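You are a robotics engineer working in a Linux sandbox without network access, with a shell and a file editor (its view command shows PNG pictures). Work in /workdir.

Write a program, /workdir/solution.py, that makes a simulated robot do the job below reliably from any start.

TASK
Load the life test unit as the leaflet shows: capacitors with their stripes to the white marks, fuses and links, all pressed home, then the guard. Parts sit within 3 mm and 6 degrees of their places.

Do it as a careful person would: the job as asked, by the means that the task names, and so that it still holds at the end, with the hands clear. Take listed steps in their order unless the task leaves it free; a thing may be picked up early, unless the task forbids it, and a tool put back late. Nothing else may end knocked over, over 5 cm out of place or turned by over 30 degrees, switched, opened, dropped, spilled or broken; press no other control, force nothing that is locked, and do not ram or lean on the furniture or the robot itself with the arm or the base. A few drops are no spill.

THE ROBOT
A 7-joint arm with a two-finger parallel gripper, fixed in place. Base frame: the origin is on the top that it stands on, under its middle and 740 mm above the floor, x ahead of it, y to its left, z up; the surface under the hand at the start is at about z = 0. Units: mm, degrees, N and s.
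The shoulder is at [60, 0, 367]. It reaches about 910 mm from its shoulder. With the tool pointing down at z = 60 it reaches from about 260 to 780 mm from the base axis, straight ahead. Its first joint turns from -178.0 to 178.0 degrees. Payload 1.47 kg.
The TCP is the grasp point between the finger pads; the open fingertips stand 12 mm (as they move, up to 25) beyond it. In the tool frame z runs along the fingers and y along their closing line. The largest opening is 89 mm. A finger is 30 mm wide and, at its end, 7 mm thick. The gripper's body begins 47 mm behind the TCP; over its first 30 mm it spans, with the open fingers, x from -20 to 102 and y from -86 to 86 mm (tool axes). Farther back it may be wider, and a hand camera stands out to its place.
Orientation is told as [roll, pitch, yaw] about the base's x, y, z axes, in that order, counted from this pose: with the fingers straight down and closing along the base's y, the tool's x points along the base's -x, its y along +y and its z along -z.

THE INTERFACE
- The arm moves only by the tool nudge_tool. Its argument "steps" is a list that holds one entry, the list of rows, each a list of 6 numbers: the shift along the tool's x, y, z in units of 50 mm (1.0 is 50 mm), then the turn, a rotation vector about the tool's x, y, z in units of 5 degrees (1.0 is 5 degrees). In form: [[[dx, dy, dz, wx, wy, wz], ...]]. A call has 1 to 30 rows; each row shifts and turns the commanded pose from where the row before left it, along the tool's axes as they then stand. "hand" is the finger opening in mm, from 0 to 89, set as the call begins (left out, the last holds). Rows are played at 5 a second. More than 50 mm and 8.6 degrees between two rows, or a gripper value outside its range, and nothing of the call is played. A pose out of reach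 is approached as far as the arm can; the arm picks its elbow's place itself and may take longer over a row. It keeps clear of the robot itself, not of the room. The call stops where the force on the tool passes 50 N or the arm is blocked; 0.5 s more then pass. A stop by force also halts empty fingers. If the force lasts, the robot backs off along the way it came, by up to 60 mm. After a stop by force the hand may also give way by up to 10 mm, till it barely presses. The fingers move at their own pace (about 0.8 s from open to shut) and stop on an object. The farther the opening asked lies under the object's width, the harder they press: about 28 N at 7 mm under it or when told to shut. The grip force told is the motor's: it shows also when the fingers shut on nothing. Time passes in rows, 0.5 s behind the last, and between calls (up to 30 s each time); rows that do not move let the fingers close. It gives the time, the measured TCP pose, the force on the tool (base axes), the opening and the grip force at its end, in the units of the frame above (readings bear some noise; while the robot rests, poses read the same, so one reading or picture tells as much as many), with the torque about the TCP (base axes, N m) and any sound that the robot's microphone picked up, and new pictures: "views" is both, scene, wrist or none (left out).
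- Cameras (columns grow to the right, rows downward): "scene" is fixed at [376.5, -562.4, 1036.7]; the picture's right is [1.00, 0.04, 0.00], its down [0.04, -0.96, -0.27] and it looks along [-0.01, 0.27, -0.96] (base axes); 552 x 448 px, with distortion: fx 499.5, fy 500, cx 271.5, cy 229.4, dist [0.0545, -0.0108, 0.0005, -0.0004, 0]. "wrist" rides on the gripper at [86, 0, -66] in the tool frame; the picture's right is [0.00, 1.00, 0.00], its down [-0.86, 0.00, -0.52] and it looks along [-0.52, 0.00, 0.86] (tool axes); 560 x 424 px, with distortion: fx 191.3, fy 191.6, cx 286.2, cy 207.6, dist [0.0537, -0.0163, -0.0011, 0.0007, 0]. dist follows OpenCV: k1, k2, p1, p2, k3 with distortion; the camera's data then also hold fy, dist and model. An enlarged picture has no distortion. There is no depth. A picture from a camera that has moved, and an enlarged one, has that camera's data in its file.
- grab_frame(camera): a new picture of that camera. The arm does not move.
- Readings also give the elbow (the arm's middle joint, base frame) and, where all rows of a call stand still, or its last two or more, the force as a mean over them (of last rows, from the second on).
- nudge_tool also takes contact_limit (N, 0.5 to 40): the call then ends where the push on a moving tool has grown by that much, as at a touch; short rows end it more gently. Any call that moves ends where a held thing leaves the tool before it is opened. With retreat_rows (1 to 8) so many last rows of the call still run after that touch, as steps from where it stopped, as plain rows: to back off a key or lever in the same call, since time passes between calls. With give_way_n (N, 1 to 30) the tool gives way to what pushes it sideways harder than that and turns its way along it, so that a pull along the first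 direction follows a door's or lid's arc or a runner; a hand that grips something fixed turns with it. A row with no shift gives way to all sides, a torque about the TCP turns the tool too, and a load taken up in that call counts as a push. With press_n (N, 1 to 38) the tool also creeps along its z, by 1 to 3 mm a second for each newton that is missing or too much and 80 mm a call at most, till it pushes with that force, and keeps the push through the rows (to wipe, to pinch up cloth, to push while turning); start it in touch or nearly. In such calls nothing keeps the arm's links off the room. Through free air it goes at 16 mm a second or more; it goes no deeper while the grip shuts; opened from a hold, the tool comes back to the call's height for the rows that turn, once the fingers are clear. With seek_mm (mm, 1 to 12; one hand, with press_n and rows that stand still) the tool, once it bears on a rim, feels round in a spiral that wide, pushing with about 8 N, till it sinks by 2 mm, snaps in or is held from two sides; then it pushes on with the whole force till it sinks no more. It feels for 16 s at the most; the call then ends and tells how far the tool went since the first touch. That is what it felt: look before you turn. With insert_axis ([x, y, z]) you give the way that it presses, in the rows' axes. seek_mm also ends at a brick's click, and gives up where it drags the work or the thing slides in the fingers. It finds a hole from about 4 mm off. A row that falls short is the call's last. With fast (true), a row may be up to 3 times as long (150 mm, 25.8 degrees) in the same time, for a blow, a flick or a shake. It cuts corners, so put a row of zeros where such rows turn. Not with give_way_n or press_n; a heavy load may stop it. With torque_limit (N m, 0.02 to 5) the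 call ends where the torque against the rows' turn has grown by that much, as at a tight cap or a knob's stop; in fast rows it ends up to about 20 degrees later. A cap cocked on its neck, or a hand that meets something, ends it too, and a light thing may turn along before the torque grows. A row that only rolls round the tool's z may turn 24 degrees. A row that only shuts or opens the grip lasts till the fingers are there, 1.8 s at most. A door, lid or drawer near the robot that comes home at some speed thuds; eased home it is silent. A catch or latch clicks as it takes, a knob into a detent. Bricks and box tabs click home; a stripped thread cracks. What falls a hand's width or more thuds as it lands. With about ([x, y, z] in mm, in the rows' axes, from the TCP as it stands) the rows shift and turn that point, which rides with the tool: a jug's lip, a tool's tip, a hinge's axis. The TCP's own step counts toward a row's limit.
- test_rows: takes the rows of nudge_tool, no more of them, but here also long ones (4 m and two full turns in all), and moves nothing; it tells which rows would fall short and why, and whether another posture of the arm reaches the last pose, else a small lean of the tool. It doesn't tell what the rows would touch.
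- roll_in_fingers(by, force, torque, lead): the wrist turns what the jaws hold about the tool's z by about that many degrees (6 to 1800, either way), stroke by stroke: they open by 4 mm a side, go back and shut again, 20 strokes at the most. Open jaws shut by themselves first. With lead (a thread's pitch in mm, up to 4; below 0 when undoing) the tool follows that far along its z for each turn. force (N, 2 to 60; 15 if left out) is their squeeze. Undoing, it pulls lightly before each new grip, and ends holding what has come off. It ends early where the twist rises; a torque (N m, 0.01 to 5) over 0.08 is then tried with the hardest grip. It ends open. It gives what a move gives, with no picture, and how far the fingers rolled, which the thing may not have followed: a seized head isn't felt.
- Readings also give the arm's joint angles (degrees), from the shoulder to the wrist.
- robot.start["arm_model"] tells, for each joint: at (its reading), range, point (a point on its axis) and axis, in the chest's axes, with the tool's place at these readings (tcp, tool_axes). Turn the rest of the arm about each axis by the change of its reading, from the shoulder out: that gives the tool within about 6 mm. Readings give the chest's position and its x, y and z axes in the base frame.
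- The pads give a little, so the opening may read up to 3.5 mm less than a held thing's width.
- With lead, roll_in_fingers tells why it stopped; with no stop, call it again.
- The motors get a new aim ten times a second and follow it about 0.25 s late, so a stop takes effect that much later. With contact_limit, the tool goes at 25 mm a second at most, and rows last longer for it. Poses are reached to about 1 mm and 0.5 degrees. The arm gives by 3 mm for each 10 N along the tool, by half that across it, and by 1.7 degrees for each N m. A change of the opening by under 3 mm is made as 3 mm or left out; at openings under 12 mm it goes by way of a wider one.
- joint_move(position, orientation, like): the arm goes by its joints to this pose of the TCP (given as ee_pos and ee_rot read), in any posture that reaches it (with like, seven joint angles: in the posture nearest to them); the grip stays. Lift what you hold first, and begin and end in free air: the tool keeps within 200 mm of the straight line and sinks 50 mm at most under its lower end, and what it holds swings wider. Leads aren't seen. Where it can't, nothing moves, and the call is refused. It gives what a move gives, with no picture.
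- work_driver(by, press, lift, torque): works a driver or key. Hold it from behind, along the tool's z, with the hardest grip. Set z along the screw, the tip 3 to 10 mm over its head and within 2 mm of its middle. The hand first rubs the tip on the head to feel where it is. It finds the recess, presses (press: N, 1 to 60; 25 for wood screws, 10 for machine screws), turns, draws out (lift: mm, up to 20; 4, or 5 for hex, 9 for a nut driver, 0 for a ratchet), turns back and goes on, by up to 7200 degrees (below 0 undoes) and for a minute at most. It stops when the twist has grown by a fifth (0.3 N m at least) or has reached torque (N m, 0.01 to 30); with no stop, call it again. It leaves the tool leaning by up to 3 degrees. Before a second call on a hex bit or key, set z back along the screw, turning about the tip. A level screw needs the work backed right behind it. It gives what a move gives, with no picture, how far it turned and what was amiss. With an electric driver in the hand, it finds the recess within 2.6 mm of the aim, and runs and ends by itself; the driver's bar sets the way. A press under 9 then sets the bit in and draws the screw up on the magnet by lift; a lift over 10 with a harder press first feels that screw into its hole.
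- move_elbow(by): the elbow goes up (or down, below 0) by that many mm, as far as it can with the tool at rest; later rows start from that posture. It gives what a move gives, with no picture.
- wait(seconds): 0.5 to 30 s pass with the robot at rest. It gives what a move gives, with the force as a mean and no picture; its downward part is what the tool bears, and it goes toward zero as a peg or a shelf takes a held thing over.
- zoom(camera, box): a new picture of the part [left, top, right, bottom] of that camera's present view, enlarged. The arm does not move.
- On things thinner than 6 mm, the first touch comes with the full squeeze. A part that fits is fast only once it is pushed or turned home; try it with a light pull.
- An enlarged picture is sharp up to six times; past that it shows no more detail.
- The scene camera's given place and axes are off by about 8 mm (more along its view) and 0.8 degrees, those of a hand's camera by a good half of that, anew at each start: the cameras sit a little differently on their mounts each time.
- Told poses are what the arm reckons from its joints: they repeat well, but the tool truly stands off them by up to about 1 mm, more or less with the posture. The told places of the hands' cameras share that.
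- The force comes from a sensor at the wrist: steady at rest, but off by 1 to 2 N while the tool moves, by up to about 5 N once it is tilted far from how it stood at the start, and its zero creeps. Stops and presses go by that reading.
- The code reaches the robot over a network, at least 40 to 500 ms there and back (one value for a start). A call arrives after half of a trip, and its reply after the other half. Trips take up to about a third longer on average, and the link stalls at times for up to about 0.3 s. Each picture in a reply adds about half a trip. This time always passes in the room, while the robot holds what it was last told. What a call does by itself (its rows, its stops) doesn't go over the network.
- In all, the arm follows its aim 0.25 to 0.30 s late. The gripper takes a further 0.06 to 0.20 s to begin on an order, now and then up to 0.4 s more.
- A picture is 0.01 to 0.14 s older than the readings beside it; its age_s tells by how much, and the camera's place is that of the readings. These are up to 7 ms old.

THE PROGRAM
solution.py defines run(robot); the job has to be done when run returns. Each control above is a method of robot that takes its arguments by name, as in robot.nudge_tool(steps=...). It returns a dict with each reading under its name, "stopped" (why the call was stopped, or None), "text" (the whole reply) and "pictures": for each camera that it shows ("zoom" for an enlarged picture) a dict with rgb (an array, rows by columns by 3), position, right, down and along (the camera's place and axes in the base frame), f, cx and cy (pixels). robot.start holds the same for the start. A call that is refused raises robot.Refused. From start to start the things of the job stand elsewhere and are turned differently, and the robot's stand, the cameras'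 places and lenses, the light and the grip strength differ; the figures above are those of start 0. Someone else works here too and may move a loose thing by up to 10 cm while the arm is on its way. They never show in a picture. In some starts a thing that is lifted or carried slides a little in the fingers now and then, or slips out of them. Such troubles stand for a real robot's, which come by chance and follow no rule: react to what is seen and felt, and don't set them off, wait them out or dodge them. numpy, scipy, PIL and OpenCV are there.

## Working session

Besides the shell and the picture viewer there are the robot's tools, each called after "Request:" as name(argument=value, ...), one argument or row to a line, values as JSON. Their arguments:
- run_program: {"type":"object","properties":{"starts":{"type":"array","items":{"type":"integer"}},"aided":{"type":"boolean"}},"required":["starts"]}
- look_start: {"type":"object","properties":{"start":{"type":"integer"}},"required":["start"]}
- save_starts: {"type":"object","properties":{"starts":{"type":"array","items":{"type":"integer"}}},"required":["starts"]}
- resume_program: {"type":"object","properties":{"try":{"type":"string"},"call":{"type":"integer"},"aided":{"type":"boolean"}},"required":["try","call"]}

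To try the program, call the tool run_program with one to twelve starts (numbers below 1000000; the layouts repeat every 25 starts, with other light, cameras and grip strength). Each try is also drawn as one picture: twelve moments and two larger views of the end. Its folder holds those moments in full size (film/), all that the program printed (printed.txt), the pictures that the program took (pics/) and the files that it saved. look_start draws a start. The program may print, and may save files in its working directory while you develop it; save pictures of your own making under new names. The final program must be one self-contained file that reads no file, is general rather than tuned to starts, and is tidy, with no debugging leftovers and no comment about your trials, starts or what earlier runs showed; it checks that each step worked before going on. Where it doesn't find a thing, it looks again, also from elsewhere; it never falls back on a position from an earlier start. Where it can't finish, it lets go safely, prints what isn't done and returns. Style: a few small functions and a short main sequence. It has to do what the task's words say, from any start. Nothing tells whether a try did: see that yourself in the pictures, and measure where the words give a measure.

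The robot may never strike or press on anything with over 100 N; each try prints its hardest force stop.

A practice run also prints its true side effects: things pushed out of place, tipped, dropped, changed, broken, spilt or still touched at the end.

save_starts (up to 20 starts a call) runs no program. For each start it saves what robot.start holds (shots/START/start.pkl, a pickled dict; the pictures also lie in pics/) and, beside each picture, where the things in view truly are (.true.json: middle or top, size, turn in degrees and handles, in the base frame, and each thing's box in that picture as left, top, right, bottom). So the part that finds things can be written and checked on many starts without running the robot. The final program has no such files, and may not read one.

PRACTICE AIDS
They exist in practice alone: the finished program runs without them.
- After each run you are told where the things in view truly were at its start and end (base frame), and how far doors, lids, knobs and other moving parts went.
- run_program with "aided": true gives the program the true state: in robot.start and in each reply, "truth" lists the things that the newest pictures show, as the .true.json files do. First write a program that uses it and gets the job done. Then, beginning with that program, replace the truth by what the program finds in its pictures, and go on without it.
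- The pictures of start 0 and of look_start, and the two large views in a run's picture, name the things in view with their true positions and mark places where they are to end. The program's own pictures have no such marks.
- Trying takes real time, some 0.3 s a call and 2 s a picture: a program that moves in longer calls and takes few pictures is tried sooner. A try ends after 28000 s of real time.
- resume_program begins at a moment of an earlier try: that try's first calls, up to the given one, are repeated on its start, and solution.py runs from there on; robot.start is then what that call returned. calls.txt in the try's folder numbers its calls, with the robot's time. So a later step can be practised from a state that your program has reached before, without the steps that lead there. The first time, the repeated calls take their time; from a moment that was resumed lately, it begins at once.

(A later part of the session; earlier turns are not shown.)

Request:
run_program(
  starts=[0,3,5,6,8,10,11,13,14,15,17,18],
  aided=true,
)

```text
start 0: the program ran to its end; ended at 1578 s after 1048 calls; force stops 0; side effects: none; picture: runs/030_start0/film.png
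truly, at the start (base frame, mm): life test unit middle [393.0, -300.0, 30.0], turned -45.0 degrees; clear guard middle [646.0, -391.0, 48.0], turned -45.0 degrees; blue test capacitor middle [181.0, -202.0, 27.0], turned -11.0 degrees; brown test capacitor middle [326.0, -159.0, 25.0], turned -70.0 degrees; blue test capacitor middle [426.0, -32.0, 21.0], turned 34.0 degrees; brown test capacitor middle [243.0, -205.0, 25.0], turned -45.0 degrees; blue test capacitor middle [198.0, -60.0, 27.0], turned -148.0 degrees; brown test capacitor middle [305.0, -10.0, 25.0], turned 174.0 degrees; yellow plug-in fuse middle [526.0, -432.0, 30.0], turned 107.0 degrees; red plug-in fuse middle [336.0, -438.0, 10.0], turned -47.0 degrees; orange plug-in fuse middle [514.0, -571.0, 17.0], turned -137.0 degrees; white link plug middle [452.0, -152.0, 18.0], turned -175.0 degrees; white link plug middle [537.0, -588.0, 18.0], turned 21.0 degrees; leaflet middle [604.0, -23.0, 133.0], turned -45.0 degrees; life test kit board middle [414.0, -279.0, 13.0], turned -45.0 degrees; red banana plug middle [217.0, 69.0, 6.0], turned -45.0 degrees
truly, at the end (base frame, mm): life test unit middle [391.0, -293.0, 30.0], turned -45.0 degrees; clear guard middle [413.0, -271.0, 72.0], turned -45.0 degrees; blue test capacitor middle [472.0, -294.0, 53.0], turned -45.0 degrees; brown test capacitor middle [437.0, -330.0, 49.0], turned -45.0 degrees; blue test capacitor middle [389.0, -213.0, 53.0], turned -45.0 degrees; brown test capacitor middle [431.0, -253.0, 49.0], turned -45.0 degrees; blue test capacitor middle [396.0, -289.0, 53.0], turned -45.0 degrees; brown test capacitor middle [354.0, -248.0, 49.0], turned -45.0 degrees; yellow plug-in fuse middle [316.0, -287.0, 47.0], turned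 -45.0 degrees; red plug-in fuse middle [358.0, -327.0, 47.0], turned 135.0 degrees; orange plug-in fuse middle [399.0, -368.0, 47.0], turned 135.0 degrees; white link plug middle [313.0, -331.0, 47.0], turned 135.0 degrees; white link plug middle [355.0, -372.0, 47.0], turned 135.0 degrees; life test kit board middle [412.0, -272.0, 13.0], turned -45.0 degrees; leaflet middle [604.0, -23.0, 133.0], turned -45.0 degrees
The unit is loaded and its guard is on.

start 3: the program ran to its end; ended at 1808 s after 1262 calls; force stops 0; side effects: none; picture: runs/030_start3/film.png
truly, at the start (base frame, mm): life test unit middle [490.0, 65.0, 30.0], turned 0.0 degrees; clear guard middle [733.0, 180.0, 48.0], turned 0.0 degrees; blue test capacitor middle [221.0, 171.0, 27.0], turned 10.0 degrees; brown test capacitor middle [395.0, 294.0, 12.0], turned 62.0 degrees; blue test capacitor middle [373.0, 199.0, 27.0], turned 67.0 degrees; brown test capacitor middle [175.0, 9.0, 25.0], turned -8.0 degrees; blue test capacitor middle [286.0, 2.0, 27.0], turned 99.0 degrees; brown test capacitor middle [172.0, 112.0, 25.0], turned 88.0 degrees; yellow plug-in fuse middle [681.0, 277.0, 5.0], turned 4.0 degrees; red plug-in fuse middle [710.0, 34.0, 17.0], turned -47.0 degrees; orange plug-in fuse middle [480.0, -72.0, 10.0], turned -2.0 degrees; white link plug middle [555.0, 241.0, 18.0], turned -172.0 degrees; white link plug middle [660.0, -71.0, 15.0], turned 0.0 degrees; leaflet middle [532.0, 428.0, 133.0], turned 4.0 degrees; red test lead middle [85.0, 356.0, 3.0]
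truly, at the end (base frame, mm): life test unit middle [490.0, 65.0, 30.0], turned 0.0 degrees; clear guard middle [490.0, 96.0, 72.0], turned 0.0 degrees; blue test capacitor middle [548.0, 121.0, 53.0], turned 0.0 degrees; brown test capacitor middle [432.0, 71.0, 49.0], turned 0.0 degrees; blue test capacitor middle [432.0, 121.0, 53.0], turned 0.0 degrees; brown test capacitor middle [548.0, 71.0, 49.0], turned 0.0 degrees; blue test capacitor middle [490.0, 71.0, 53.0], turned 0.0 degrees; brown test capacitor middle [490.0, 121.0, 49.0], turned 0.0 degrees; yellow plug-in fuse middle [432.0, 17.0, 47.0], turned 180.0 degrees; red plug-in fuse middle [490.0, 17.0, 47.0], turned 180.0 degrees; orange plug-in fuse middle [548.0, 17.0, 47.0], turned 180.0 degrees; white link plug middle [461.0, -17.0, 47.0], turned 180.0 degrees; white link plug middle [519.0, -17.0, 47.0], turned 180.0 degrees; life test kit board middle [490.0, 95.0, 13.0], turned 0.0 degrees; leaflet middle [532.0, 428.0, 133.0], turned 4.0 degrees
The unit is loaded and its guard is on.

start 5: the program ran to its end; ended at 2150 s after 1344 calls; force stops 1, the hardest at 50 N; side effects: none; picture: runs/030_start5/film.png
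truly, at the start (base frame, mm): life test unit middle [490.0, 65.0, 30.0], turned 0.0 degrees; clear guard middle [733.0, 180.0, 48.0], turned 0.0 degrees; blue test capacitor middle [295.0, 204.0, 27.0], turned 46.0 degrees; brown test capacitor middle [346.0, -18.0, 25.0], turned -3.0 degrees; blue test capacitor middle [434.0, 225.0, 27.0], turned -2.0 degrees; brown test capacitor middle [250.0, 21.0, 25.0], turned 16.0 degrees; blue test capacitor middle [304.0, 126.0, 27.0], turned 11.0 degrees; brown test capacitor middle [199.0, 34.0, 25.0], turned -108.0 degrees; yellow plug-in fuse middle [477.0, 222.0, 17.0], turned 87.0 degrees; red plug-in fuse middle [606.0, 270.0, 16.0], turned 161.0 degrees; orange plug-in fuse middle [787.0, -87.0, 5.0], turned 160.0 degrees; white link plug middle [751.0, 264.0, 11.0], turned 176.0 degrees; white link plug middle [785.0, 26.0, 18.0], turned 102.0 degrees; leaflet middle [524.0, 400.0, 133.0], turned -1.0 degrees; red banana plug middle [105.0, 202.0, 6.0], turned 0.0 degrees; life test kit board middle [490.0, 95.0, 13.0], turned 0.0 degrees
truly, at the end (base frame, mm): life test unit middle [490.0, 65.0, 30.0], turned 0.0 degrees; clear guard middle [490.0, 96.0, 72.0], turned 0.0 degrees; blue test capacitor middle [432.0, 121.0, 53.0], turned 0.0 degrees; brown test capacitor middle [432.0, 71.0, 49.0], turned 0.0 degrees; blue test capacitor middle [490.0, 71.0, 53.0], turned 0.0 degrees; brown test capacitor middle [490.0, 121.0, 49.0], turned 0.0 degrees; blue test capacitor middle [548.0, 121.0, 53.0], turned 0.0 degrees; brown test capacitor middle [548.0, 71.0, 49.0], turned 0.0 degrees; yellow plug-in fuse middle [432.0, 17.0, 47.0], turned 180.0 degrees; red plug-in fuse middle [490.0, 17.0, 47.0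], turned 180.0 degrees; orange plug-in fuse middle [548.0, 17.0, 47.0], turned 180.0 degrees; white link plug middle [519.0, -17.0, 47.0], turned 180.0 degrees; white link plug middle [461.0, -17.0, 47.0], turned 180.0 degrees; life test kit board middle [490.0, 95.0, 13.0], turned 0.0 degrees; leaflet middle [524.0, 400.0, 133.0], turned -1.0 degrees
The unit is loaded and its guard is on.

start 6: the program ran to its end; ended at 2051 s after 1246 calls; force stops 1, the hardest at 50 N; side effects: none; picture: runs/030_start6/film.png
truly, at the start (base frame, mm): life test unit middle [490.0, 65.0, 30.0], turned 0.0 degrees; clear guard middle [733.0, 180.0, 48.0], turned 0.0 degrees; blue test capacitor middle [210.0, 0.0, 27.0], turned -138.0 degrees; brown test capacitor middle [391.0, 196.0, 25.0], turned 30.0 degrees; blue test capacitor middle [324.0, 23.0, 27.0], turned 129.0 degrees; brown test capacitor middle [217.0, 232.0, 25.0], turned 34.0 degrees; blue test capacitor middle [225.0, 67.0, 27.0], turned -12.0 degrees; brown test capacitor middle [302.0, 222.0, 25.0], turned 46.0 degrees; yellow plug-in fuse middle [674.0, 263.0, 10.0], turned 179.0 degrees; red plug-in fuse middle [765.0, -19.0, 17.0], turned 49.0 degrees; orange plug-in fuse middle [483.0, 249.0, 17.0], turned -128.0 degrees; white link plug middle [789.0, 31.0, 18.0], turned 90.0 degrees; white link plug middle [752.0, 51.0, 18.0], turned 102.0 degrees
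truly, at the end (base frame, mm): life test unit middle [490.0, 65.0, 30.0], turned 0.0 degrees; clear guard middle [490.0, 96.0, 72.0], turned 0.0 degrees; blue test capacitor middle [432.0, 121.0, 53.0], turned 0.0 degrees; brown test capacitor middle [548.0, 71.0, 49.0], turned 0.0 degrees; blue test capacitor middle [490.0, 71.0, 53.0], turned 0.0 degrees; brown test capacitor middle [432.0, 71.0, 49.0], turned 0.0 degrees; blue test capacitor middle [548.0, 121.0, 53.0], turned 0.0 degrees; brown test capacitor middle [490.0, 121.0, 49.0], turned 0.0 degrees; yellow plug-in fuse middle [432.0, 17.0, 47.0], turned -180.0 degrees; red plug-in fuse middle [490.0, 17.0, 47.0], turned 0.0 degrees; orange plug-in fuse middle [549.0, 17.0, 47.0], turned -180.0 degrees; white link plug middle [461.0, -17.0, 47.0], turned -180.0 degrees; white link plug middle [520.0, -17.0, 47.0], turned -180.0 degrees; life test kit board middle [490.0, 95.0, 13.0], turned 0.0 degrees; leaflet middle [542.0, 421.0, 133.0], turned -8.0 degrees
The unit is loaded and its guard is on.

start 8: the program ran to its end; ended at 1645 s after 1017 calls; force stops 1, the hardest at 50 N; side effects: none; picture: runs/030_start8/film.png
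truly, at the start (base frame, mm): life test unit middle [490.0, 65.0, 30.0], turned 0.0 degrees; clear guard middle [733.0, 180.0, 48.0], turned 0.0 degrees; blue test capacitor middle [315.0, 227.0, 27.0], turned -48.0 degrees; brown test capacitor middle [414.0, 249.0, 24.0], turned 171.0 degrees; blue test capacitor middle [315.0, 65.0, 37.0], turned -180.0 degrees; brown test capacitor middle [307.0, 0.0, 25.0], turned -95.0 degrees; blue test capacitor middle [256.0, 156.0, 37.0], turned 31.0 degrees; brown test capacitor middle [249.0, 229.0, 25.0], turned -46.0 degrees; yellow plug-in fuse middle [740.0, 43.0, 17.0], turned 57.0 degrees; red plug-in fuse middle [546.0, -70.0, 14.0], turned 31.0 degrees; orange plug-in fuse middle [457.0, 197.0, 17.0], turned -50.0 degrees; white link plug middle [781.0, -33.0, 18.0], turned 89.0 degrees; white link plug middle [736.0, -38.0, 18.0], turned 153.0 degrees; leaflet middle [419.0, 417.0, 133.0], turned -1.0 degrees; life test kit board middle [490.0, 95.0, 13.0], turned 0.0 degrees
truly, at the end (base frame, mm): life test unit middle [490.0, 65.0, 30.0], turned 0.0 degrees; clear guard middle [490.0, 95.0, 72.0], turned 0.0 degrees; blue test capacitor middle [490.0, 71.0, 53.0], turned 0.0 degrees; brown test capacitor middle [432.0, 71.0, 49.0], turned 0.0 degrees; blue test capacitor middle [432.0, 121.0, 53.0], turned 0.0 degrees; brown test capacitor middle [490.0, 121.0, 49.0], turned 0.0 degrees; blue test capacitor middle [548.0, 121.0, 53.0], turned 0.0 degrees; brown test capacitor middle [548.0, 71.0, 49.0], turned 0.0 degrees; yellow plug-in fuse middle [432.0, 17.0, 47.0], turned -180.0 degrees; red plug-in fuse middle [490.0, 17.0, 47.0], turned -180.0 degrees; orange plug-in fuse middle [548.0,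 17.0, 47.0], turned -180.0 degrees; white link plug middle [461.0, -17.0, 47.0], turned -180.0 degrees; white link plug middle [519.0, -17.0, 47.0], turned -180.0 degrees; life test kit board middle [490.0, 95.0, 13.0], turned 0.0 degrees; leaflet middle [419.0, 417.0, 133.0], turned -1.0 degrees
The unit is loaded and its guard is on.

start 10: the program ran to its end; ended at 2118 s after 1233 calls; force stops 1, the hardest at 50 N; side effects: none; picture: runs/030_start10/film.png
truly, at the start (base frame, mm): life test unit middle [490.0, 65.0, 30.0], turned 0.0 degrees; clear guard middle [733.0, 180.0, 48.0], turned 0.0 degrees; blue test capacitor middle [193.0, 7.0, 27.0], turned 83.0 degrees; brown test capacitor middle [341.0, 197.0, 25.0], turned -129.0 degrees; blue test capacitor middle [302.0, -45.0, 27.0], turned 55.0 degrees; brown test capacitor middle [184.0, 68.0, 33.0], turned -125.0 degrees; blue test capacitor middle [273.0, 222.0, 27.0], turned 63.0 degrees; brown test capacitor middle [216.0, 205.0, 25.0], turned 50.0 degrees; yellow plug-in fuse middle [772.0, -59.0, 17.0], turned -126.0 degrees; red plug-in fuse middle [743.0, 95.0, 17.0], turned 106.0 degrees; orange plug-in fuse middle [698.0, 90.0, 17.0], turned 133.0 degrees; white link plug middle [756.0, 270.0, 6.0], turned -96.0 degrees; white link plug middle [711.0, -50.0, 18.0], turned 104.0 degrees; life test kit board middle [490.0, 95.0, 13.0], turned 0.0 degrees
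truly, at the end (base frame, mm): life test unit middle [490.0, 65.0, 30.0], turned 0.0 degrees; clear guard middle [491.0, 96.0, 72.0], turned 0.0 degrees; blue test capacitor middle [490.0, 71.0, 53.0], turned 0.0 degrees; brown test capacitor middle [548.0, 71.0, 49.0], turned 0.0 degrees; blue test capacitor middle [432.0, 121.0, 53.0], turned 0.0 degrees; brown test capacitor middle [490.0, 121.0, 49.0], turned 0.0 degrees; blue test capacitor middle [548.0, 121.0, 53.0], turned 0.0 degrees; brown test capacitor middle [432.0, 71.0, 49.0], turned 0.0 degrees; yellow plug-in fuse middle [432.0, 17.0, 47.0], turned -180.0 degrees; red plug-in fuse middle [490.0, 17.0, 47.0], turned 0.0 degrees; orange plug-in fuse middle [548.0, 17.0, 47.0], turned 0.0 degrees; white link plug middle [520.0, -17.0, 47.0], turned -180.0 degrees; white link plug middle [461.0, -17.0, 47.0], turned -180.0 degrees; life test kit board middle [490.0, 95.0, 13.0], turned 0.0 degrees; leaflet middle [477.0, 439.0, 133.0], turned 8.0 degrees
The unit is loaded and its guard is on.

start 11: the program ran to its end; ended at 1725 s after 1128 calls; force stops 0; side effects: none; picture: runs/030_start11/film.png
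truly, at the start (base frame, mm): life test unit middle [393.0, -300.0, 30.0], turned -45.0 degrees; clear guard middle [646.0, -391.0, 48.0], turned -45.0 degrees; blue test capacitor middle [285.0, -146.0, 27.0], turned -125.0 degrees; brown test capacitor middle [480.0, -142.0, 24.0], turned -57.0 degrees; blue test capacitor middle [311.0, 27.0, 27.0], turned 41.0 degrees; brown test capacitor middle [152.0, -166.0, 25.0], turned -52.0 degrees; blue test capacitor middle [220.0, -19.0, 27.0], turned 162.0 degrees; brown test capacitor middle [178.0, -208.0, 25.0], turned 60.0 degrees; yellow plug-in fuse middle [581.0, -482.0, 23.0], turned -155.0 degrees; red plug-in fuse middle [503.0, -446.0, 17.0], turned 135.0 degrees; orange plug-in fuse middle [491.0, -563.0, 17.0], turned 128.0 degrees; white link plug middle [589.0, -266.0, 18.0], turned -92.0 degrees; white link plug middle [346.0, -469.0, 17.0], turned -49.0 degrees
truly, at the end (base frame, mm): life test unit middle [393.0, -301.0, 30.0], turned -45.0 degrees; clear guard middle [414.0, -279.0, 72.0], turned -45.0 degrees; blue test capacitor middle [397.0, -297.0, 53.0], turned -45.0 degrees; brown test capacitor middle [438.0, -338.0, 49.0], turned -45.0 degrees; blue test capacitor middle [391.0, -220.0, 53.0], turned -45.0 degrees; brown test capacitor middle [356.0, -256.0, 49.0], turned -45.0 degrees; blue test capacitor middle [473.0, -302.0, 53.0], turned -45.0 degrees; brown test capacitor middle [432.0, -261.0, 49.0], turned -45.0 degrees; yellow plug-in fuse middle [318.0, -294.0, 47.0], turned 135.0 degrees; red plug-in fuse middle [359.0, -335.0, 47.0], turned 135.0 degrees; orange plug-in fuse middle [400.0, -376.0, 47.0], turned 135.0 degrees; white link plug middle [314.0, -338.0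, 47.0], turned 135.0 degrees; white link plug middle [355.0, -379.0, 47.0], turned 135.0 degrees; life test kit board middle [414.0, -279.0, 13.0], turned -45.0 degrees; leaflet middle [687.0, -124.0, 133.0], turned -46.0 degrees
The unit is loaded and its guard is on.

start 13: the program ran to its end; ended at 1450 s after 978 calls; force stops 1, the hardest at 50 N; side effects: none; picture: runs/030_start13/film.png
truly, at the start (base frame, mm): life test unit middle [393.0, -300.0, 30.0], turned -45.0 degrees; clear guard middle [646.0, -391.0, 48.0], turned -45.0 degrees; blue test capacitor middle [190.0, -52.0, 27.0], turned -156.0 degrees; brown test capacitor middle [166.0, -3.0, 12.0], turned 154.0 degrees; blue test capacitor middle [422.0, -122.0, 27.0], turned 7.0 degrees; brown test capacitor middle [193.0, -216.0, 25.0], turned -96.0 degrees; blue test capacitor middle [142.0, -200.0, 27.0], turned 35.0 degrees; brown test capacitor middle [330.0, -44.0, 25.0], turned -1.0 degrees; yellow plug-in fuse middle [321.0, -429.0, 9.0], turned -55.0 degrees; red plug-in fuse middle [544.0, -582.0, 17.0], turned -125.0 degrees; orange plug-in fuse middle [581.0, -443.0, 17.0], turned 30.0 degrees; white link plug middle [533.0, -403.0, 18.0], turned -138.0 degrees; white link plug middle [539.0, -233.0, 18.0], turned 49.0 degrees; life test kit board middle [414.0, -279.0, 13.0], turned -45.0 degrees
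truly, at the end (base frame, mm): life test unit middle [393.0, -301.0, 30.0], turned -45.0 degrees; clear guard middle [414.0, -278.0, 72.0], turned -45.0 degrees; blue test capacitor middle [474.0, -302.0, 53.0], turned -45.0 degrees; brown test capacitor middle [438.0, -337.0, 49.0], turned -45.0 degrees; blue test capacitor middle [391.0, -220.0, 53.0], turned -45.0 degrees; brown test capacitor middle [356.0, -255.0, 49.0], turned -45.0 degrees; blue test capacitor middle [397.0, -296.0, 53.0], turned -45.0 degrees; brown test capacitor middle [433.0, -261.0, 49.0], turned -45.0 degrees; yellow plug-in fuse middle [318.0, -294.0, 47.0], turned 135.0 degrees; red plug-in fuse middle [359.0, -335.0, 47.0], turned -45.0 degrees; orange plug-in fuse middle [400.0, -376.0, 47.0], turned 135.0 degrees; white link plug middle [355.0, -379.0, 47.0], turned 135.0 degrees; white link plug middle [314.0, -338.0, 47.0], turned 135.0 degrees; life test kit board middle [414.0, -279.0, 13.0], turned -45.0 degrees; leaflet middle [622.0, -40.0, 133.0], turned -51.0 degrees
The unit is loaded and its guard is on.

start 14: the program ran to its end; ended at 2989 s after 1564 calls; force stops 1, the hardest at 50 N; side effects: none; picture: runs/030_start14/film.png
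truly, at the start (base frame, mm): life test unit middle [513.0, 96.0, 30.0], turned 84.0 degrees; clear guard middle [733.0, 180.0, 48.0], turned 0.0 degrees; blue test capacitor middle [189.0, 118.0, 27.0], turned 90.0 degrees; brown test capacitor middle [314.0, 210.0, 25.0], turned -95.0 degrees; blue test capacitor middle [231.0, 250.0, 27.0], turned 76.0 degrees; brown test capacitor middle [270.0, 188.0, 24.0], turned -55.0 degrees; blue test capacitor middle [284.0, 137.0, 27.0], turned 178.0 degrees; brown test capacitor middle [236.0, -3.0, 25.0], turned 71.0 degrees; yellow plug-in fuse middle [792.0, 101.0, 17.0], turned 26.0 degrees; red plug-in fuse middle [682.0, 91.0, 17.0], turned 86.0 degrees; orange plug-in fuse middle [548.0, -79.0, 10.0], turned -90.0 degrees; white link plug middle [589.0, 265.0, 12.0], turned -90.0 degrees; white link plug middle [743.0, -55.0, 18.0], turned -135.0 degrees; life test kit board middle [490.0, 95.0, 13.0], turned 0.0 degrees
truly, at the end (base frame, mm): life test unit middle [513.0, 96.0, 30.0], turned 84.0 degrees; clear guard middle [285.0, -13.0, 48.0], turned -180.0 degrees; blue test capacitor middle [507.0, 97.0, 53.0], turned 84.0 degrees; brown test capacitor middle [457.0, 102.0, 49.0], turned 84.0 degrees; blue test capacitor middle [453.0, 44.0, 54.0], turned 84.0 degrees; brown test capacitor middle [500.0, 39.0, 50.0], turned 84.0 degrees; blue test capacitor middle [464.0, 159.0, 54.0], turned 84.0 degrees; brown test capacitor middle [513.0, 154.0, 50.0], turned 84.0 degrees; yellow plug-in fuse middle [555.0, 34.0, 47.0], turned -96.0 degrees; red plug-in fuse middle [561.0, 91.0, 47.0], turned 84.0 degrees; orange plug-in fuse middle [567.0, 149.0, 47.0], turned -96.0 degrees; white link plug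 middle [598.0, 117.0, 47.0], turned -96.0 degrees; white link plug middle [592.0, 59.0, 47.0], turned -96.0 degrees; life test kit board middle [490.0, 95.0, 13.0], turned 0.0 degrees; red banana plug middle [105.0, 202.0, 6.0], turned 0.0 degrees
CAP setbacks

start 15: the program ran to its end; ended at 1473 s after 947 calls; force stops 1, the hardest at 50 N; side effects: none; picture: runs/030_start15/film.png
truly, at the start (base frame, mm): life test unit middle [479.0, 26.0, 30.0], turned -99.0 degrees; clear guard middle [733.0, 180.0, 48.0], turned 0.0 degrees; blue test capacitor middle [157.0, -2.0, 27.0], turned -26.0 degrees; brown test capacitor middle [322.0, 210.0, 25.0], turned -144.0 degrees; blue test capacitor middle [569.0, 237.0, 27.0], turned -4.0 degrees; brown test capacitor middle [306.0, 6.0, 25.0], turned 97.0 degrees; blue test capacitor middle [218.0, 116.0, 27.0], turned -48.0 degrees; brown test capacitor middle [217.0, 227.0, 25.0], turned -135.0 degrees; yellow plug-in fuse middle [803.0, 37.0, 17.0], turned -96.0 degrees; red plug-in fuse middle [698.0, -46.0, 17.0], turned -95.0 degrees; orange plug-in fuse middle [508.0, 178.0, 17.0], turned -2.0 degrees; white link plug middle [470.0, 208.0, 18.0], turned 148.0 degrees; white link plug middle [744.0, -83.0, 10.0], turned -143.0 degrees; life test kit board middle [490.0, 95.0, 13.0], turned 0.0 degrees; leaflet middle [488.0, 439.0, 133.0], turned -2.0 degrees
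truly, at the end (base frame, mm): life test unit middle [479.0, 26.0, 30.0], turned -99.0 degrees; clear guard middle [733.0, 180.0, 48.0], turned 0.0 degrees; blue test capacitor middle [485.0, 25.0, 53.0], turned -99.0 degrees; brown test capacitor middle [535.0, 17.0, 49.0], turned -99.0 degrees; blue test capacitor middle [544.0, 74.0, 53.0], turned -99.0 degrees; brown test capacitor middle [306.0, 7.0, 25.0], turned 97.0 degrees; blue test capacitor middle [525.0, -40.0, 53.0], turned -99.0 degrees; brown test capacitor middle [495.0, 82.0, 49.0], turned -99.0 degrees; yellow plug-in fuse middle [803.0, 37.0, 17.0], turned -96.0 degrees; red plug-in fuse middle [698.0, -46.0, 17.0], turned -95.0 degrees; orange plug-in fuse middle [508.0, 178.0, 17.0], turned -2.0 degrees; white link plug middle [470.0, 208.0, 18.0], turned 148.0 degrees; white link plug middle [744.0, -84.0, 10.0], turned -144.0 degrees; life test kit board middle [490.0, 95.0, 13.0], turned 0.0 degrees; red banana plug middle [105.0, 202.0, 6.0], turned 0.0 degrees; red banana plug middle [65.0, 202.0, 6.0], turned 0.0 degrees
CAP setbacks

start 17: the program ran to its end; ended at 1991 s after 1251 calls; force stops 1, the hardest at 50 N; side effects: none; picture: runs/030_start17/film.png
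truly, at the start (base frame, mm): life test unit middle [490.0, 65.0, 30.0], turned 0.0 degrees; clear guard middle [733.0, 180.0, 48.0], turned 0.0 degrees; blue test capacitor middle [287.0, 164.0, 27.0], turned -6.0 degrees; brown test capacitor middle [289.0, 308.0, 13.0], turned -102.0 degrees; blue test capacitor middle [567.0, 201.0, 27.0], turned 16.0 degrees; brown test capacitor middle [243.0, 116.0, 25.0], turned -26.0 degrees; blue test capacitor middle [286.0, 71.0, 27.0], turned -11.0 degrees; brown test capacitor middle [242.0, -37.0, 25.0], turned 130.0 degrees; yellow plug-in fuse middle [778.0, 101.0, 17.0], turned 44.0 degrees; red plug-in fuse middle [793.0, 20.0, 17.0], turned 65.0 degrees; orange plug-in fuse middle [660.0, 44.0, 17.0], turned 89.0 degrees; white link plug middle [488.0, 220.0, 18.0], turned -11.0 degrees; white link plug middle [751.0, -61.0, 18.0], turned 92.0 degrees; leaflet middle [399.0, 416.0, 133.0], turned -6.0 degrees; red banana plug middle [105.0, 202.0, 6.0], turned 0.0 degrees; red test lead middle [85.0, 356.0, 3.0]
truly, at the end (base frame, mm): life test unit middle [490.0, 65.0, 30.0], turned 0.0 degrees; clear guard middle [491.0, 96.0, 72.0], turned -180.0 degrees; blue test capacitor middle [432.0, 121.0, 53.0], turned 0.0 degrees; brown test capacitor middle [490.0, 121.0, 49.0], turned 0.0 degrees; blue test capacitor middle [548.0, 121.0, 53.0], turned 0.0 degrees; brown test capacitor middle [548.0, 71.0, 49.0], turned 0.0 degrees; blue test capacitor middle [490.0, 71.0, 53.0], turned 0.0 degrees; brown test capacitor middle [432.0, 71.0, 49.0], turned 0.0 degrees; yellow plug-in fuse middle [432.0, 17.0, 47.0], turned 180.0 degrees; red plug-in fuse middle [490.0, 17.0, 47.0], turned 180.0 degrees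; orange plug-in fuse middle [549.0, 17.0, 47.0], turned 180.0 degrees; white link plug middle [462.0, -17.0, 47.0], turned 180.0 degrees; white link plug middle [520.0, -17.0, 47.0], turned 180.0 degrees; life test kit board middle [490.0, 95.0, 13.0], turned 0.0 degrees; leaflet middle [399.0, 416.0, 133.0], turned -6.0 degrees
The unit is loaded and its guard is on.

start 18: the program ran to its end; ended at 1679 s after 1108 calls; force stops 0; side effects: none; picture: runs/030_start18/film.png
truly, at the start (base frame, mm): life test unit middle [490.0, 65.0, 30.0], turned 0.0 degrees; clear guard middle [733.0, 180.0, 48.0], turned 0.0 degrees; blue test capacitor middle [181.0, 206.0, 27.0], turned -82.0 degrees; brown test capacitor middle [343.0, 178.0, 24.0], turned 97.0 degrees; blue test capacitor middle [512.0, 212.0, 27.0], turned 15.0 degrees; brown test capacitor middle [288.0, 154.0, 24.0], turned -6.0 degrees; blue test capacitor middle [292.0, -17.0, 27.0], turned -95.0 degrees; brown test capacitor middle [185.0, 16.0, 25.0], turned -13.0 degrees; yellow plug-in fuse middle [717.0, -28.0, 17.0], turned 138.0 degrees; red plug-in fuse middle [795.0, 37.0, 17.0], turned 15.0 degrees; orange plug-in fuse middle [469.0, 269.0, 11.0], turned -65.0 degrees; white link plug middle [762.0, 97.0, 18.0], turned -85.0 degrees; white link plug middle [717.0, 30.0, 18.0], turned -122.0 degrees; life test kit board middle [490.0, 95.0, 13.0], turned 0.0 degrees; leaflet middle [433.0, 410.0, 133.0], turned -3.0 degrees; red banana plug middle [105.0, 202.0, 6.0], turned 0.0 degrees
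truly, at the end (base frame, mm): life test unit middle [490.0, 65.0, 30.0], turned 0.0 degrees; clear guard middle [490.0, 96.0, 72.0], turned 0.0 degrees; blue test capacitor middle [490.0, 71.0, 53.0], turned 0.0 degrees; brown test capacitor middle [490.0, 121.0, 49.0], turned 0.0 degrees; blue test capacitor middle [432.0, 121.0, 53.0], turned 0.0 degrees; brown test capacitor middle [432.0, 71.0, 49.0], turned 0.0 degrees; blue test capacitor middle [548.0, 121.0, 53.0], turned 0.0 degrees; brown test capacitor middle [548.0, 71.0, 49.0], turned 0.0 degrees; yellow plug-in fuse middle [432.0, 17.0, 47.0], turned -180.0 degrees; red plug-in fuse middle [490.0, 17.0, 47.0], turned -180.0 degrees; orange plug-in fuse middle [548.0, 17.0, 47.0], turned -180.0 degrees; white link plug middle [519.0, -17.0, 47.0], turned -180.0 degrees; white link plug middle [461.0, -17.0, 47.0], turned -180.0 degrees; life test kit board middle [490.0, 95.0, 13.0], turned 0.0 degrees; leaflet middle [433.0, 410.0, 133.0], turned -3.0 degrees
The unit is loaded and its guard is on.
```

```bash
cd /workdir; for d in runs/030_start*; do echo == $d; grep "SETBACK" $d/log.txt | cut -c1-130; done
```

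```text
== runs/030_start0
t954 c622 cpu115  SETBACK the part has slipped out
== runs/030_start10
t457 c263 cpu70  SETBACK the part in the fingers can't be made out
t1508 c862 cpu154  SETBACK the orange fuse is not in its socket
== runs/030_start11
== runs/030_start13
== runs/030_start14
t1007 c530 cpu111  SETBACK the part has slipped out
t1438 c747 cpu163  SETBACK the grip is not on the part
t1817 c941 cpu198  SETBACK the grip is not on the part
t1902 c984 cpu212  SETBACK the grip is not on the part
t1987 c1026 cpu223  SETBACK the arm was stopped on its way: the held thing left the tool; the commanded pose is now the measured o
t2454 c1284 cpu249  SETBACK the guard does not go down between its tabs
t2634 c1381 cpu262  SETBACK the guard does not go down between its tabs
t2816 c1479 cpu276  SETBACK the guard does not go down between its tabs
t2965 c1557 cpu291  SETBACK the guard does not go in
== runs/030_start15
t744 c481 cpu104  SETBACK the fingers landed on something
t800 c516 cpu115  SETBACK the fingers landed on something
t858 c551 cpu127  SETBACK the fingers landed on something
t916 c586 cpu140  SETBACK the fingers landed on something
t1080 c689 cpu165  SETBACK the part has slipped out
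t1305 c835 cpu208  SETBACK joint_move was refused: it found no way there; nothing moved
t1352 c866 cpu219  SETBACK joint_move was refused: it found no way there; nothing moved
t1411 c906 cpu233  SETBACK joint_move was refused: it found no way there; nothing moved
t1468 c945 cpu248  SETBACK joint_move was refused: it found no way there; nothing moved
== runs/030_start17
t1155 c720 cpu141  SETBACK joint_move was refused: it found no way there; nothing moved
== runs/030_start18
== runs/030_start3
t428 c299 cpu77  SETBACK the arm was stopped on its way: the held thing left the tool; the commanded pose is now the measured one
t500 c346 cpu94  SETBACK the part has slipped out
t696 c479 cpu121  SETBACK the arm was stopped on its way: the held thing left the tool; the commanded pose is now the measured one
t926 c637 cpu156  SETBACK the part has slipped out
t1284 c873 cpu204  SETBACK the fingers landed on something
== runs/030_start5
t721 c460 cpu98  SETBACK the arm was stopped on its way: the held thing left the tool; the commanded pose is now the measured one
t842 c539 cpu120  SETBACK the arm was stopped on its way: the held thing left the tool; the commanded pose is now the measured one
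t1070 c673 cpu151  SETBACK the fingers landed on something
t1139 c714 cpu164  SETBACK the part has slipped out
t1716 c1062 cpu228  SETBACK the arm was stopped on its way: the held thing left the tool; the commanded pose is now the measured o
== runs/030_start6
t1921 c1172 cpu164  SETBACK the part in the fingers can't be made out
== runs/030_start8
```

```bash
cd /workdir; awk '{t=substr($1,2)+0} t>=700' runs/030_start15/log.txt | grep -v "measure\|settle\|find_unit\|  push\|PRINT\|stock" | cut -c1-290 | sed 's/  */ /g' | head -70
```

```text
t700 c452 cpu101 sink [1.04 0.02 4.56] True [-0.3, -0.7, 1.2]
t708 c457 cpu101 [057] before press
t712 c459 cpu101 touch [ 0.41 -0.29 6.95] [-0.2, -0.7, -0.3]
t729 c473 cpu102 [058] home brown capacitor at [494.6 82.1 51.4] z[-0.02 0.01 1. ] sup 0.86 col 0.45 mar 0 True 0.05 [-0.1 0.1 -0. 0.9 -0.3 0.1] | err [-0.4 0.1 -0.6] tilt 0 yaw -99/-99
t729 c473 cpu102 ===== 4 call 473
t729 c473 cpu103 MOVE socket4 blue capacitor [156.2 -5. 26.43] False True 7.35 30.00 0.00 -0.00 [355.1 199.4 26.3 -34.7 -83.3 -11.6] 30 40
t740 c479 cpu104 [059] hover blue capacitor at [156.4 -4.7 26.5] z[-0.43 -0.9 -0.01] sup 0.99 col 0.8 mar 0 0.40 0.35 | err [ 0.7 0.1 -0.5] tilt 90 yaw -26/-28
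t744 c481 cpu104 down False [ 4.94 -2.79 10.13] [0.1, -0.4, -0.4] 
t744 c481 cpu104 SETBACK the fingers landed on something
t776 c507 cpu115 MOVE socket4 blue capacitor [156.39 -4.65 26.43] False True 7.47 30.00 15.00 0.00 [265.5 225.2 26.3 -45.2 -77.9 0.2] 30 40
t796 c514 cpu115 [060] hover blue capacitor at [155.7 -5. 26.4] z[-0.43 -0.9 -0. ] sup 0.96 col 0.8 mar 0 0.75 0.18 | err [ 0. -0.3 -0.6] tilt 90 yaw -26/-26
t800 c516 cpu115 down False [ 6.28 -2.9 11.93] [0.2, -0.4, -0.3] 
t800 c516 cpu115 SETBACK the fingers landed on something
t833 c542 cpu127 MOVE socket4 blue capacitor [155.75 -5.04 26.43] False True 9.65 30.00 15.00 0.00 [235.5 224.2 26.4 110.4 -29.9 110.5] 30 40
t854 c549 cpu127 [061] hover blue capacitor at [156. -5.1 26.4] z[-0.43 -0.9 -0. ] sup 0.95 col 0.8 mar 0 0.29 0.20 | err [ 0.3 -0.4 -0.6] tilt 90 yaw -26/-26
t858 c551 cpu127 down False [ 6.3 -3.07 11.93] [0.0, -0.6, -0.5] 
t858 c551 cpu127 SETBACK the fingers landed on something
t891 c577 cpu140 MOVE socket4 blue capacitor [156.03 -5.07 26.43] False True 9.54 30.00 15.00 -0.00 [265.5 224.1 26.3 -64.4 -64.1 -23.3] 30 40
t912 c584 cpu140 [062] hover blue capacitor at [156.7 -4.7 26.5] z[-0.43 -0.9 -0.01] sup 0.95 col 0.8 mar 0 0.78 0.35 | err [ 1. 0. -0.5] tilt 90 yaw -26/-27
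t916 c586 cpu140 down False [ 5.54 -1.99 9.43] [0.3, -0.6, -0.2] 
t916 c586 cpu140 SETBACK the fingers landed on something
t947 c612 cpu152 MOVE socket4 blue capacitor [156.69 -4.66 26.43] False True 10.60 33.14 15.00 -0.26 [265.3 225.5 26.3 -34.7 -83.2 -11.6] 30 40
t968 c619 cpu152 [063] hover blue capacitor at [156.8 -4.3 26.5] z[-0.44 -0.9 -0.01] sup 0.98 col 0.81 mar 0 0.32 0.29 | err [ 1.1 0.4 -0.5] tilt 90 yaw -26/-27
t972 c621 cpu152 down False [ 0.01 -0.37 0.42] [0.1, -0.1, 0.4] 
t973 c622 cpu152 grip 29.70 30 28.00 [-0.1, -0.4, 0.4]
t978 c626 cpu152 [064] held blue capacitor at [176.8 -14.9 64.8] z[-0.45 -0.89 -0.01] sup 0.76 col 0.66 mar 0 [-0.2 -0.3 0. -0.9 -0.5 0.4] | err [ 1.2 0.8 -0.2] tilt 90 yaw -28/-28
t982 c628 cpu154 refused joint_move was refused: it found no way there; nothing moved [ 11. -2. -26. 115. 102. -18. 108.] [ 31. 2. -18. 135. 69. 5. 73.] [ 573.2 -289.9 490. 54.9 101.7 -7.5] [596.8 71.5 289.5 -63. 123.8 -7. ]
t988 c633 cpu154 [065] held blue capacitor at [264.5 225.9 70.2] z[-0.86 0.51 0. ] sup 0.85 col 0.63 mar 0 [-1. 0.2 1.4 -1.2 -0. 0.3] | err [-0.9 -0.6 -0.8] tilt 91 yaw 60/59
t994 c635 cpu154 sink [ 0.58 0.25 -0.26] True [-0.2, -0.4, 0.0]
t1003 c643 cpu157 MOVE socket4 blue capacitor [268.32 228.82 26.03] False True 3.85 45.36 45.00 0.71 [315.2 155.4 39.4 0. 0. -30. ] 30 40
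t1010 c647 cpu157 [067] hover blue capacitor at [268.8 228.8 26. ] z[-0.85 0.53 -0.01] sup 0.91 col 0.69 mar 0 0.44 0.82 | err [ 0.3 0.2 -1. ] tilt 90 yaw 59/59
t1014 c649 cpu157 down False [0.43 0.23 0.71] [-0.3, -0.9, 0.6] 
t1015 c650 cpu157 grip 29.20 30 27.60 [-0.1, -1.0, 1.0]
t1020 c654 cpu157 [068] held blue capacitor at [268.3 229.5 70.8] z[-0.86 0.52 -0.01] sup 0.95 col 0.69 mar 0 [ 0.5 0.2 0.8 0. -0.1 0. ] | err [-0.1 -0. -1.1] tilt 90 yaw 59/59
t1028 c659 cpu158 [069] held blue capacitor at [316. 155. 83.7] z[ 0. -0. 1.] sup 0.95 col 0.63 mar 0 [ 1.3 -0.6 -0.6 -0. -0.1 -0. ] | err [ 0. 0. -1.3] tilt 0 yaw -30/-30
t1038 c664 cpu158 peck 1.50 [ 0.29 0.32 -0.1 ] True [-0.1 0. 0.4 0.04 -0.01 -0.02]
t1039 c665 cpu158 sink [ 0.39 0.22 -0.1 ] True [0.0, 0.1, -1.0]
t1051 c674 cpu164 MOVE socket4 blue capacitor [315.98 154.96 38.9 ] True True 1.06 0.13 0.06 -0.00 [485.2 24.9 55.4 0. -0. -99.5] 30 40
t1070 c683 cpu165 [071] hover blue capacitor at [315.7 155.5 38.8] z[0. 0. 1.] sup 0.89 col 0.54 mar 0 0.59 2.26 | err [-0.4 0.4 -1.2] tilt 0 yaw -30/-29
t1074 c685 cpu165 down False [-0.31 0.16 0.52] [-0.3, -0.8, -0.1] 
t1075 c686 cpu165 grip 30.00 30 27.70 [-0.4, -0.8, -0.1]
t1080 c689 cpu165 SETBACK the part has slipped out
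t1219 c773 cpu205 MOVE socket4 blue capacitor [314.44 157.19 39.12] True True 1.36 0.32 0.06 -0.00 [484.9 25.2 55.4 0. -0. -99.4] 30 40
t1235 c781 cpu206 [080] hover blue capacitor at [314.6 157.4 39. ] z[0. 0. 1.] sup 0.93 col 0.45 mar 0 0.28 0.40 | err [-0.4 0.4 -1. ] tilt 0 yaw -20/-20
t1239 c783 cpu206 down False [ 0.54 -0.11 0.41] [0.2, -1.3, 0.5] 
t1240 c784 cpu206 grip 29.70 30 27.90 [0.4, -1.5, 0.9]
t1245 c788 cpu206 [081] held blue capacitor at [314.7 158. 83.1] z[0.01 0.01 1. ] sup 0.93 col 0.42 mar 0 [ 0.5 0.1 -0.2 -0.5 0.2 0.5] | err [-0.3 0. -0.9] tilt 0 yaw -20/-19
t1247 c790 cpu207 refused joint_move was refused: it found no way there; nothing moved [-27. 27. 72. 136. 141. -43. 20.] [-17. 19. 41. 137. 68. -7. -64.] [315.5 157.6 165. -83. 159.7 -0.5] [ 544.7 143.7 167.8 -160.8 -19.6 -41.1]
t1249 c792 cpu207 refused joint_move was refused: it found no way there; nothing moved [-21. 23. 56. 136. 104. -24. -22.] [-17. 19. 41. 137. 68. -7. -64.] [ 470.1 139.6 153.7 -140.4 80.7 -23.2] [ 544.7 143.7 167.8 -160.8 -19.6 -41.1]
t1255 c797 cpu207 [082] held blue capacitor at [485. 25.3 120.8] z[0. 0. 1.] sup 0.9 col 0.75 mar 0 [ 0.6 -0. 0.3 -0.3 0.2 0.4] | err [ 0. 0.3 -1.2] tilt 1 yaw -100/-100
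t1255 c798 cpu207 [083] sight socket4 2 [0.19 0.24] 0.90
t1266 c804 cpu207 peck 1.50 [ 0.22 -0.04 6.84] True [ 0.2 0.9 0.7 -0.07 0.02 0.01]
t1268 c805 cpu207 sink [0.52 0.06 5.54] True [-0.6, -0.8, 1.5]
t1275 c810 cpu207 [084] before press
t1279 c812 cpu207 touch [0.69 0.78 5.86] [-0.2, -1.0, 0.9]
t1297 c827 cpu207 [085] home blue capacitor at [485.1 25.2 55.4] z[ 0.01 -0.01 1. ] sup 0.85 col 0.82 mar 0 True -0.14 [-0.3 -0. 0.1 -0.6 0.4 0.5] | err [ 0.1 0.2 -0.6] tilt 0 yaw -99/-99
t1297 c827 cpu207 ===== 5 call 827
t1297 c827 cpu208 MOVE socket5 brown capacitor [303.3 5.95 23.46] False True 13.95 33.07 60.00 0.87 [315.6 155.7 35.4 0. 0. -60. ] 25 35
t1301 c830 cpu208 refused joint_move was refused: it found no way there; nothing moved [ 1. -6. 3. 130. 0. 55. -138.] [-108. 22. 84. 167. 140. 9. 9.] [485.1 24.7 286.1 60.1 169.4 -0.2] [300.6 -12.7 91.2 -4.6 149.8 22.3]
t1304 c832 cpu208 refused joint_move was refused: it found no way there; nothing moved [-50. 8. 40. 149. 71. 33. -65.] [-108. 22. 84. 167. 140. 9. 9.] [ 454. 13.3 148. -143.4 13. -20.4] [300.6 -12.7 91.2 -4.6 149.8 22.3]
t1305 c834 cpu208 refused joint_move was refused: it found no way there; nothing moved [-75. 14. 58. 158. 106. 23. -27.] [-108. 22. 84. 167. 140. 9. 9.] [392.8 -24.1 103.5 -94.7 104.3 -1.9] [300.6 -12.7 91.2 -4.6 149.8 22.3]
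t1305 c835 cpu208 refused joint_move was refused: it found no way there; nothing moved [-75. 14. 58. 158. 106. 23. -27.] [-91. 18. 71. 162. 123. 16. -9.] [392.8 -24.1 103.5 -94.7 104.3 -1.9] [346.3 -26.4 90.5 -52.9 134.1 10. ]
t1305 c835 cpu208 SETBACK joint_move was refused: it found no way there; nothing moved
t1335 c858 cpu219 MOVE socket5 brown capacitor [303.3 5.95 23.46] False True 16.04 33.07 60.00 0.87 [315.5 154.3 35.4 0. 0. -60.1] 25 35
t1346 c860 cpu219 refused joint_move was refused: it found no way there; nothing moved [ 20. 20. -0. 101. -12. 42. 125.] [-138. 35. 112. 167. 151. -10. -3.] [ 661.4 187.5 299.3 -109.4 125. -20.7] [291.8 -13.7 150.5 -4.6 149.8 22.3]
t1349 c862 cpu219 refused joint_move was refused: it found no way there; nothing moved [-58. 27. 54. 134. 71. 17. 60.] [-138. 35. 112. 167. 151. -10. -3.] [564.9 23.9 165.2 -49.9 129.1 27.4] [291.8 -13.7 150.5 -4.6 149.8 22.3]
t1351 c864 cpu219 refused joint_move was refused: it found no way there; nothing moved [-98. 30. 83. 151. 110. 5. 30.] [-138. 35. 112. 167. 151. -10. -3.] [443. -38.1 147.1 -21.5 137.4 22.1] [291.8 -13.7 150.5 -4.6 149.8 22.3]
t1352 c866 cpu219 refused joint_move was refused: it found no way there; nothing moved [-119. 32. 99. 160. 129. -2. 16.] [-138. 35. 112. 167. 151. -10. -3.] [365.6 -37.6 144.9 -11.5 143.3 20.8] [291.8 -13.7 150.5 -4.6 149.8 22.3]
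t1352 c866 cpu219 SETBACK joint_move was refused: it found no way there; nothing moved
t1398 c896 cpu233 MOVE socket5 brown capacitor [303.3 5.95 23.46] False True 17.95 33.07 60.00 0.87 [315. 154.2 35.4 0. 0. -60. ] 25 35
```

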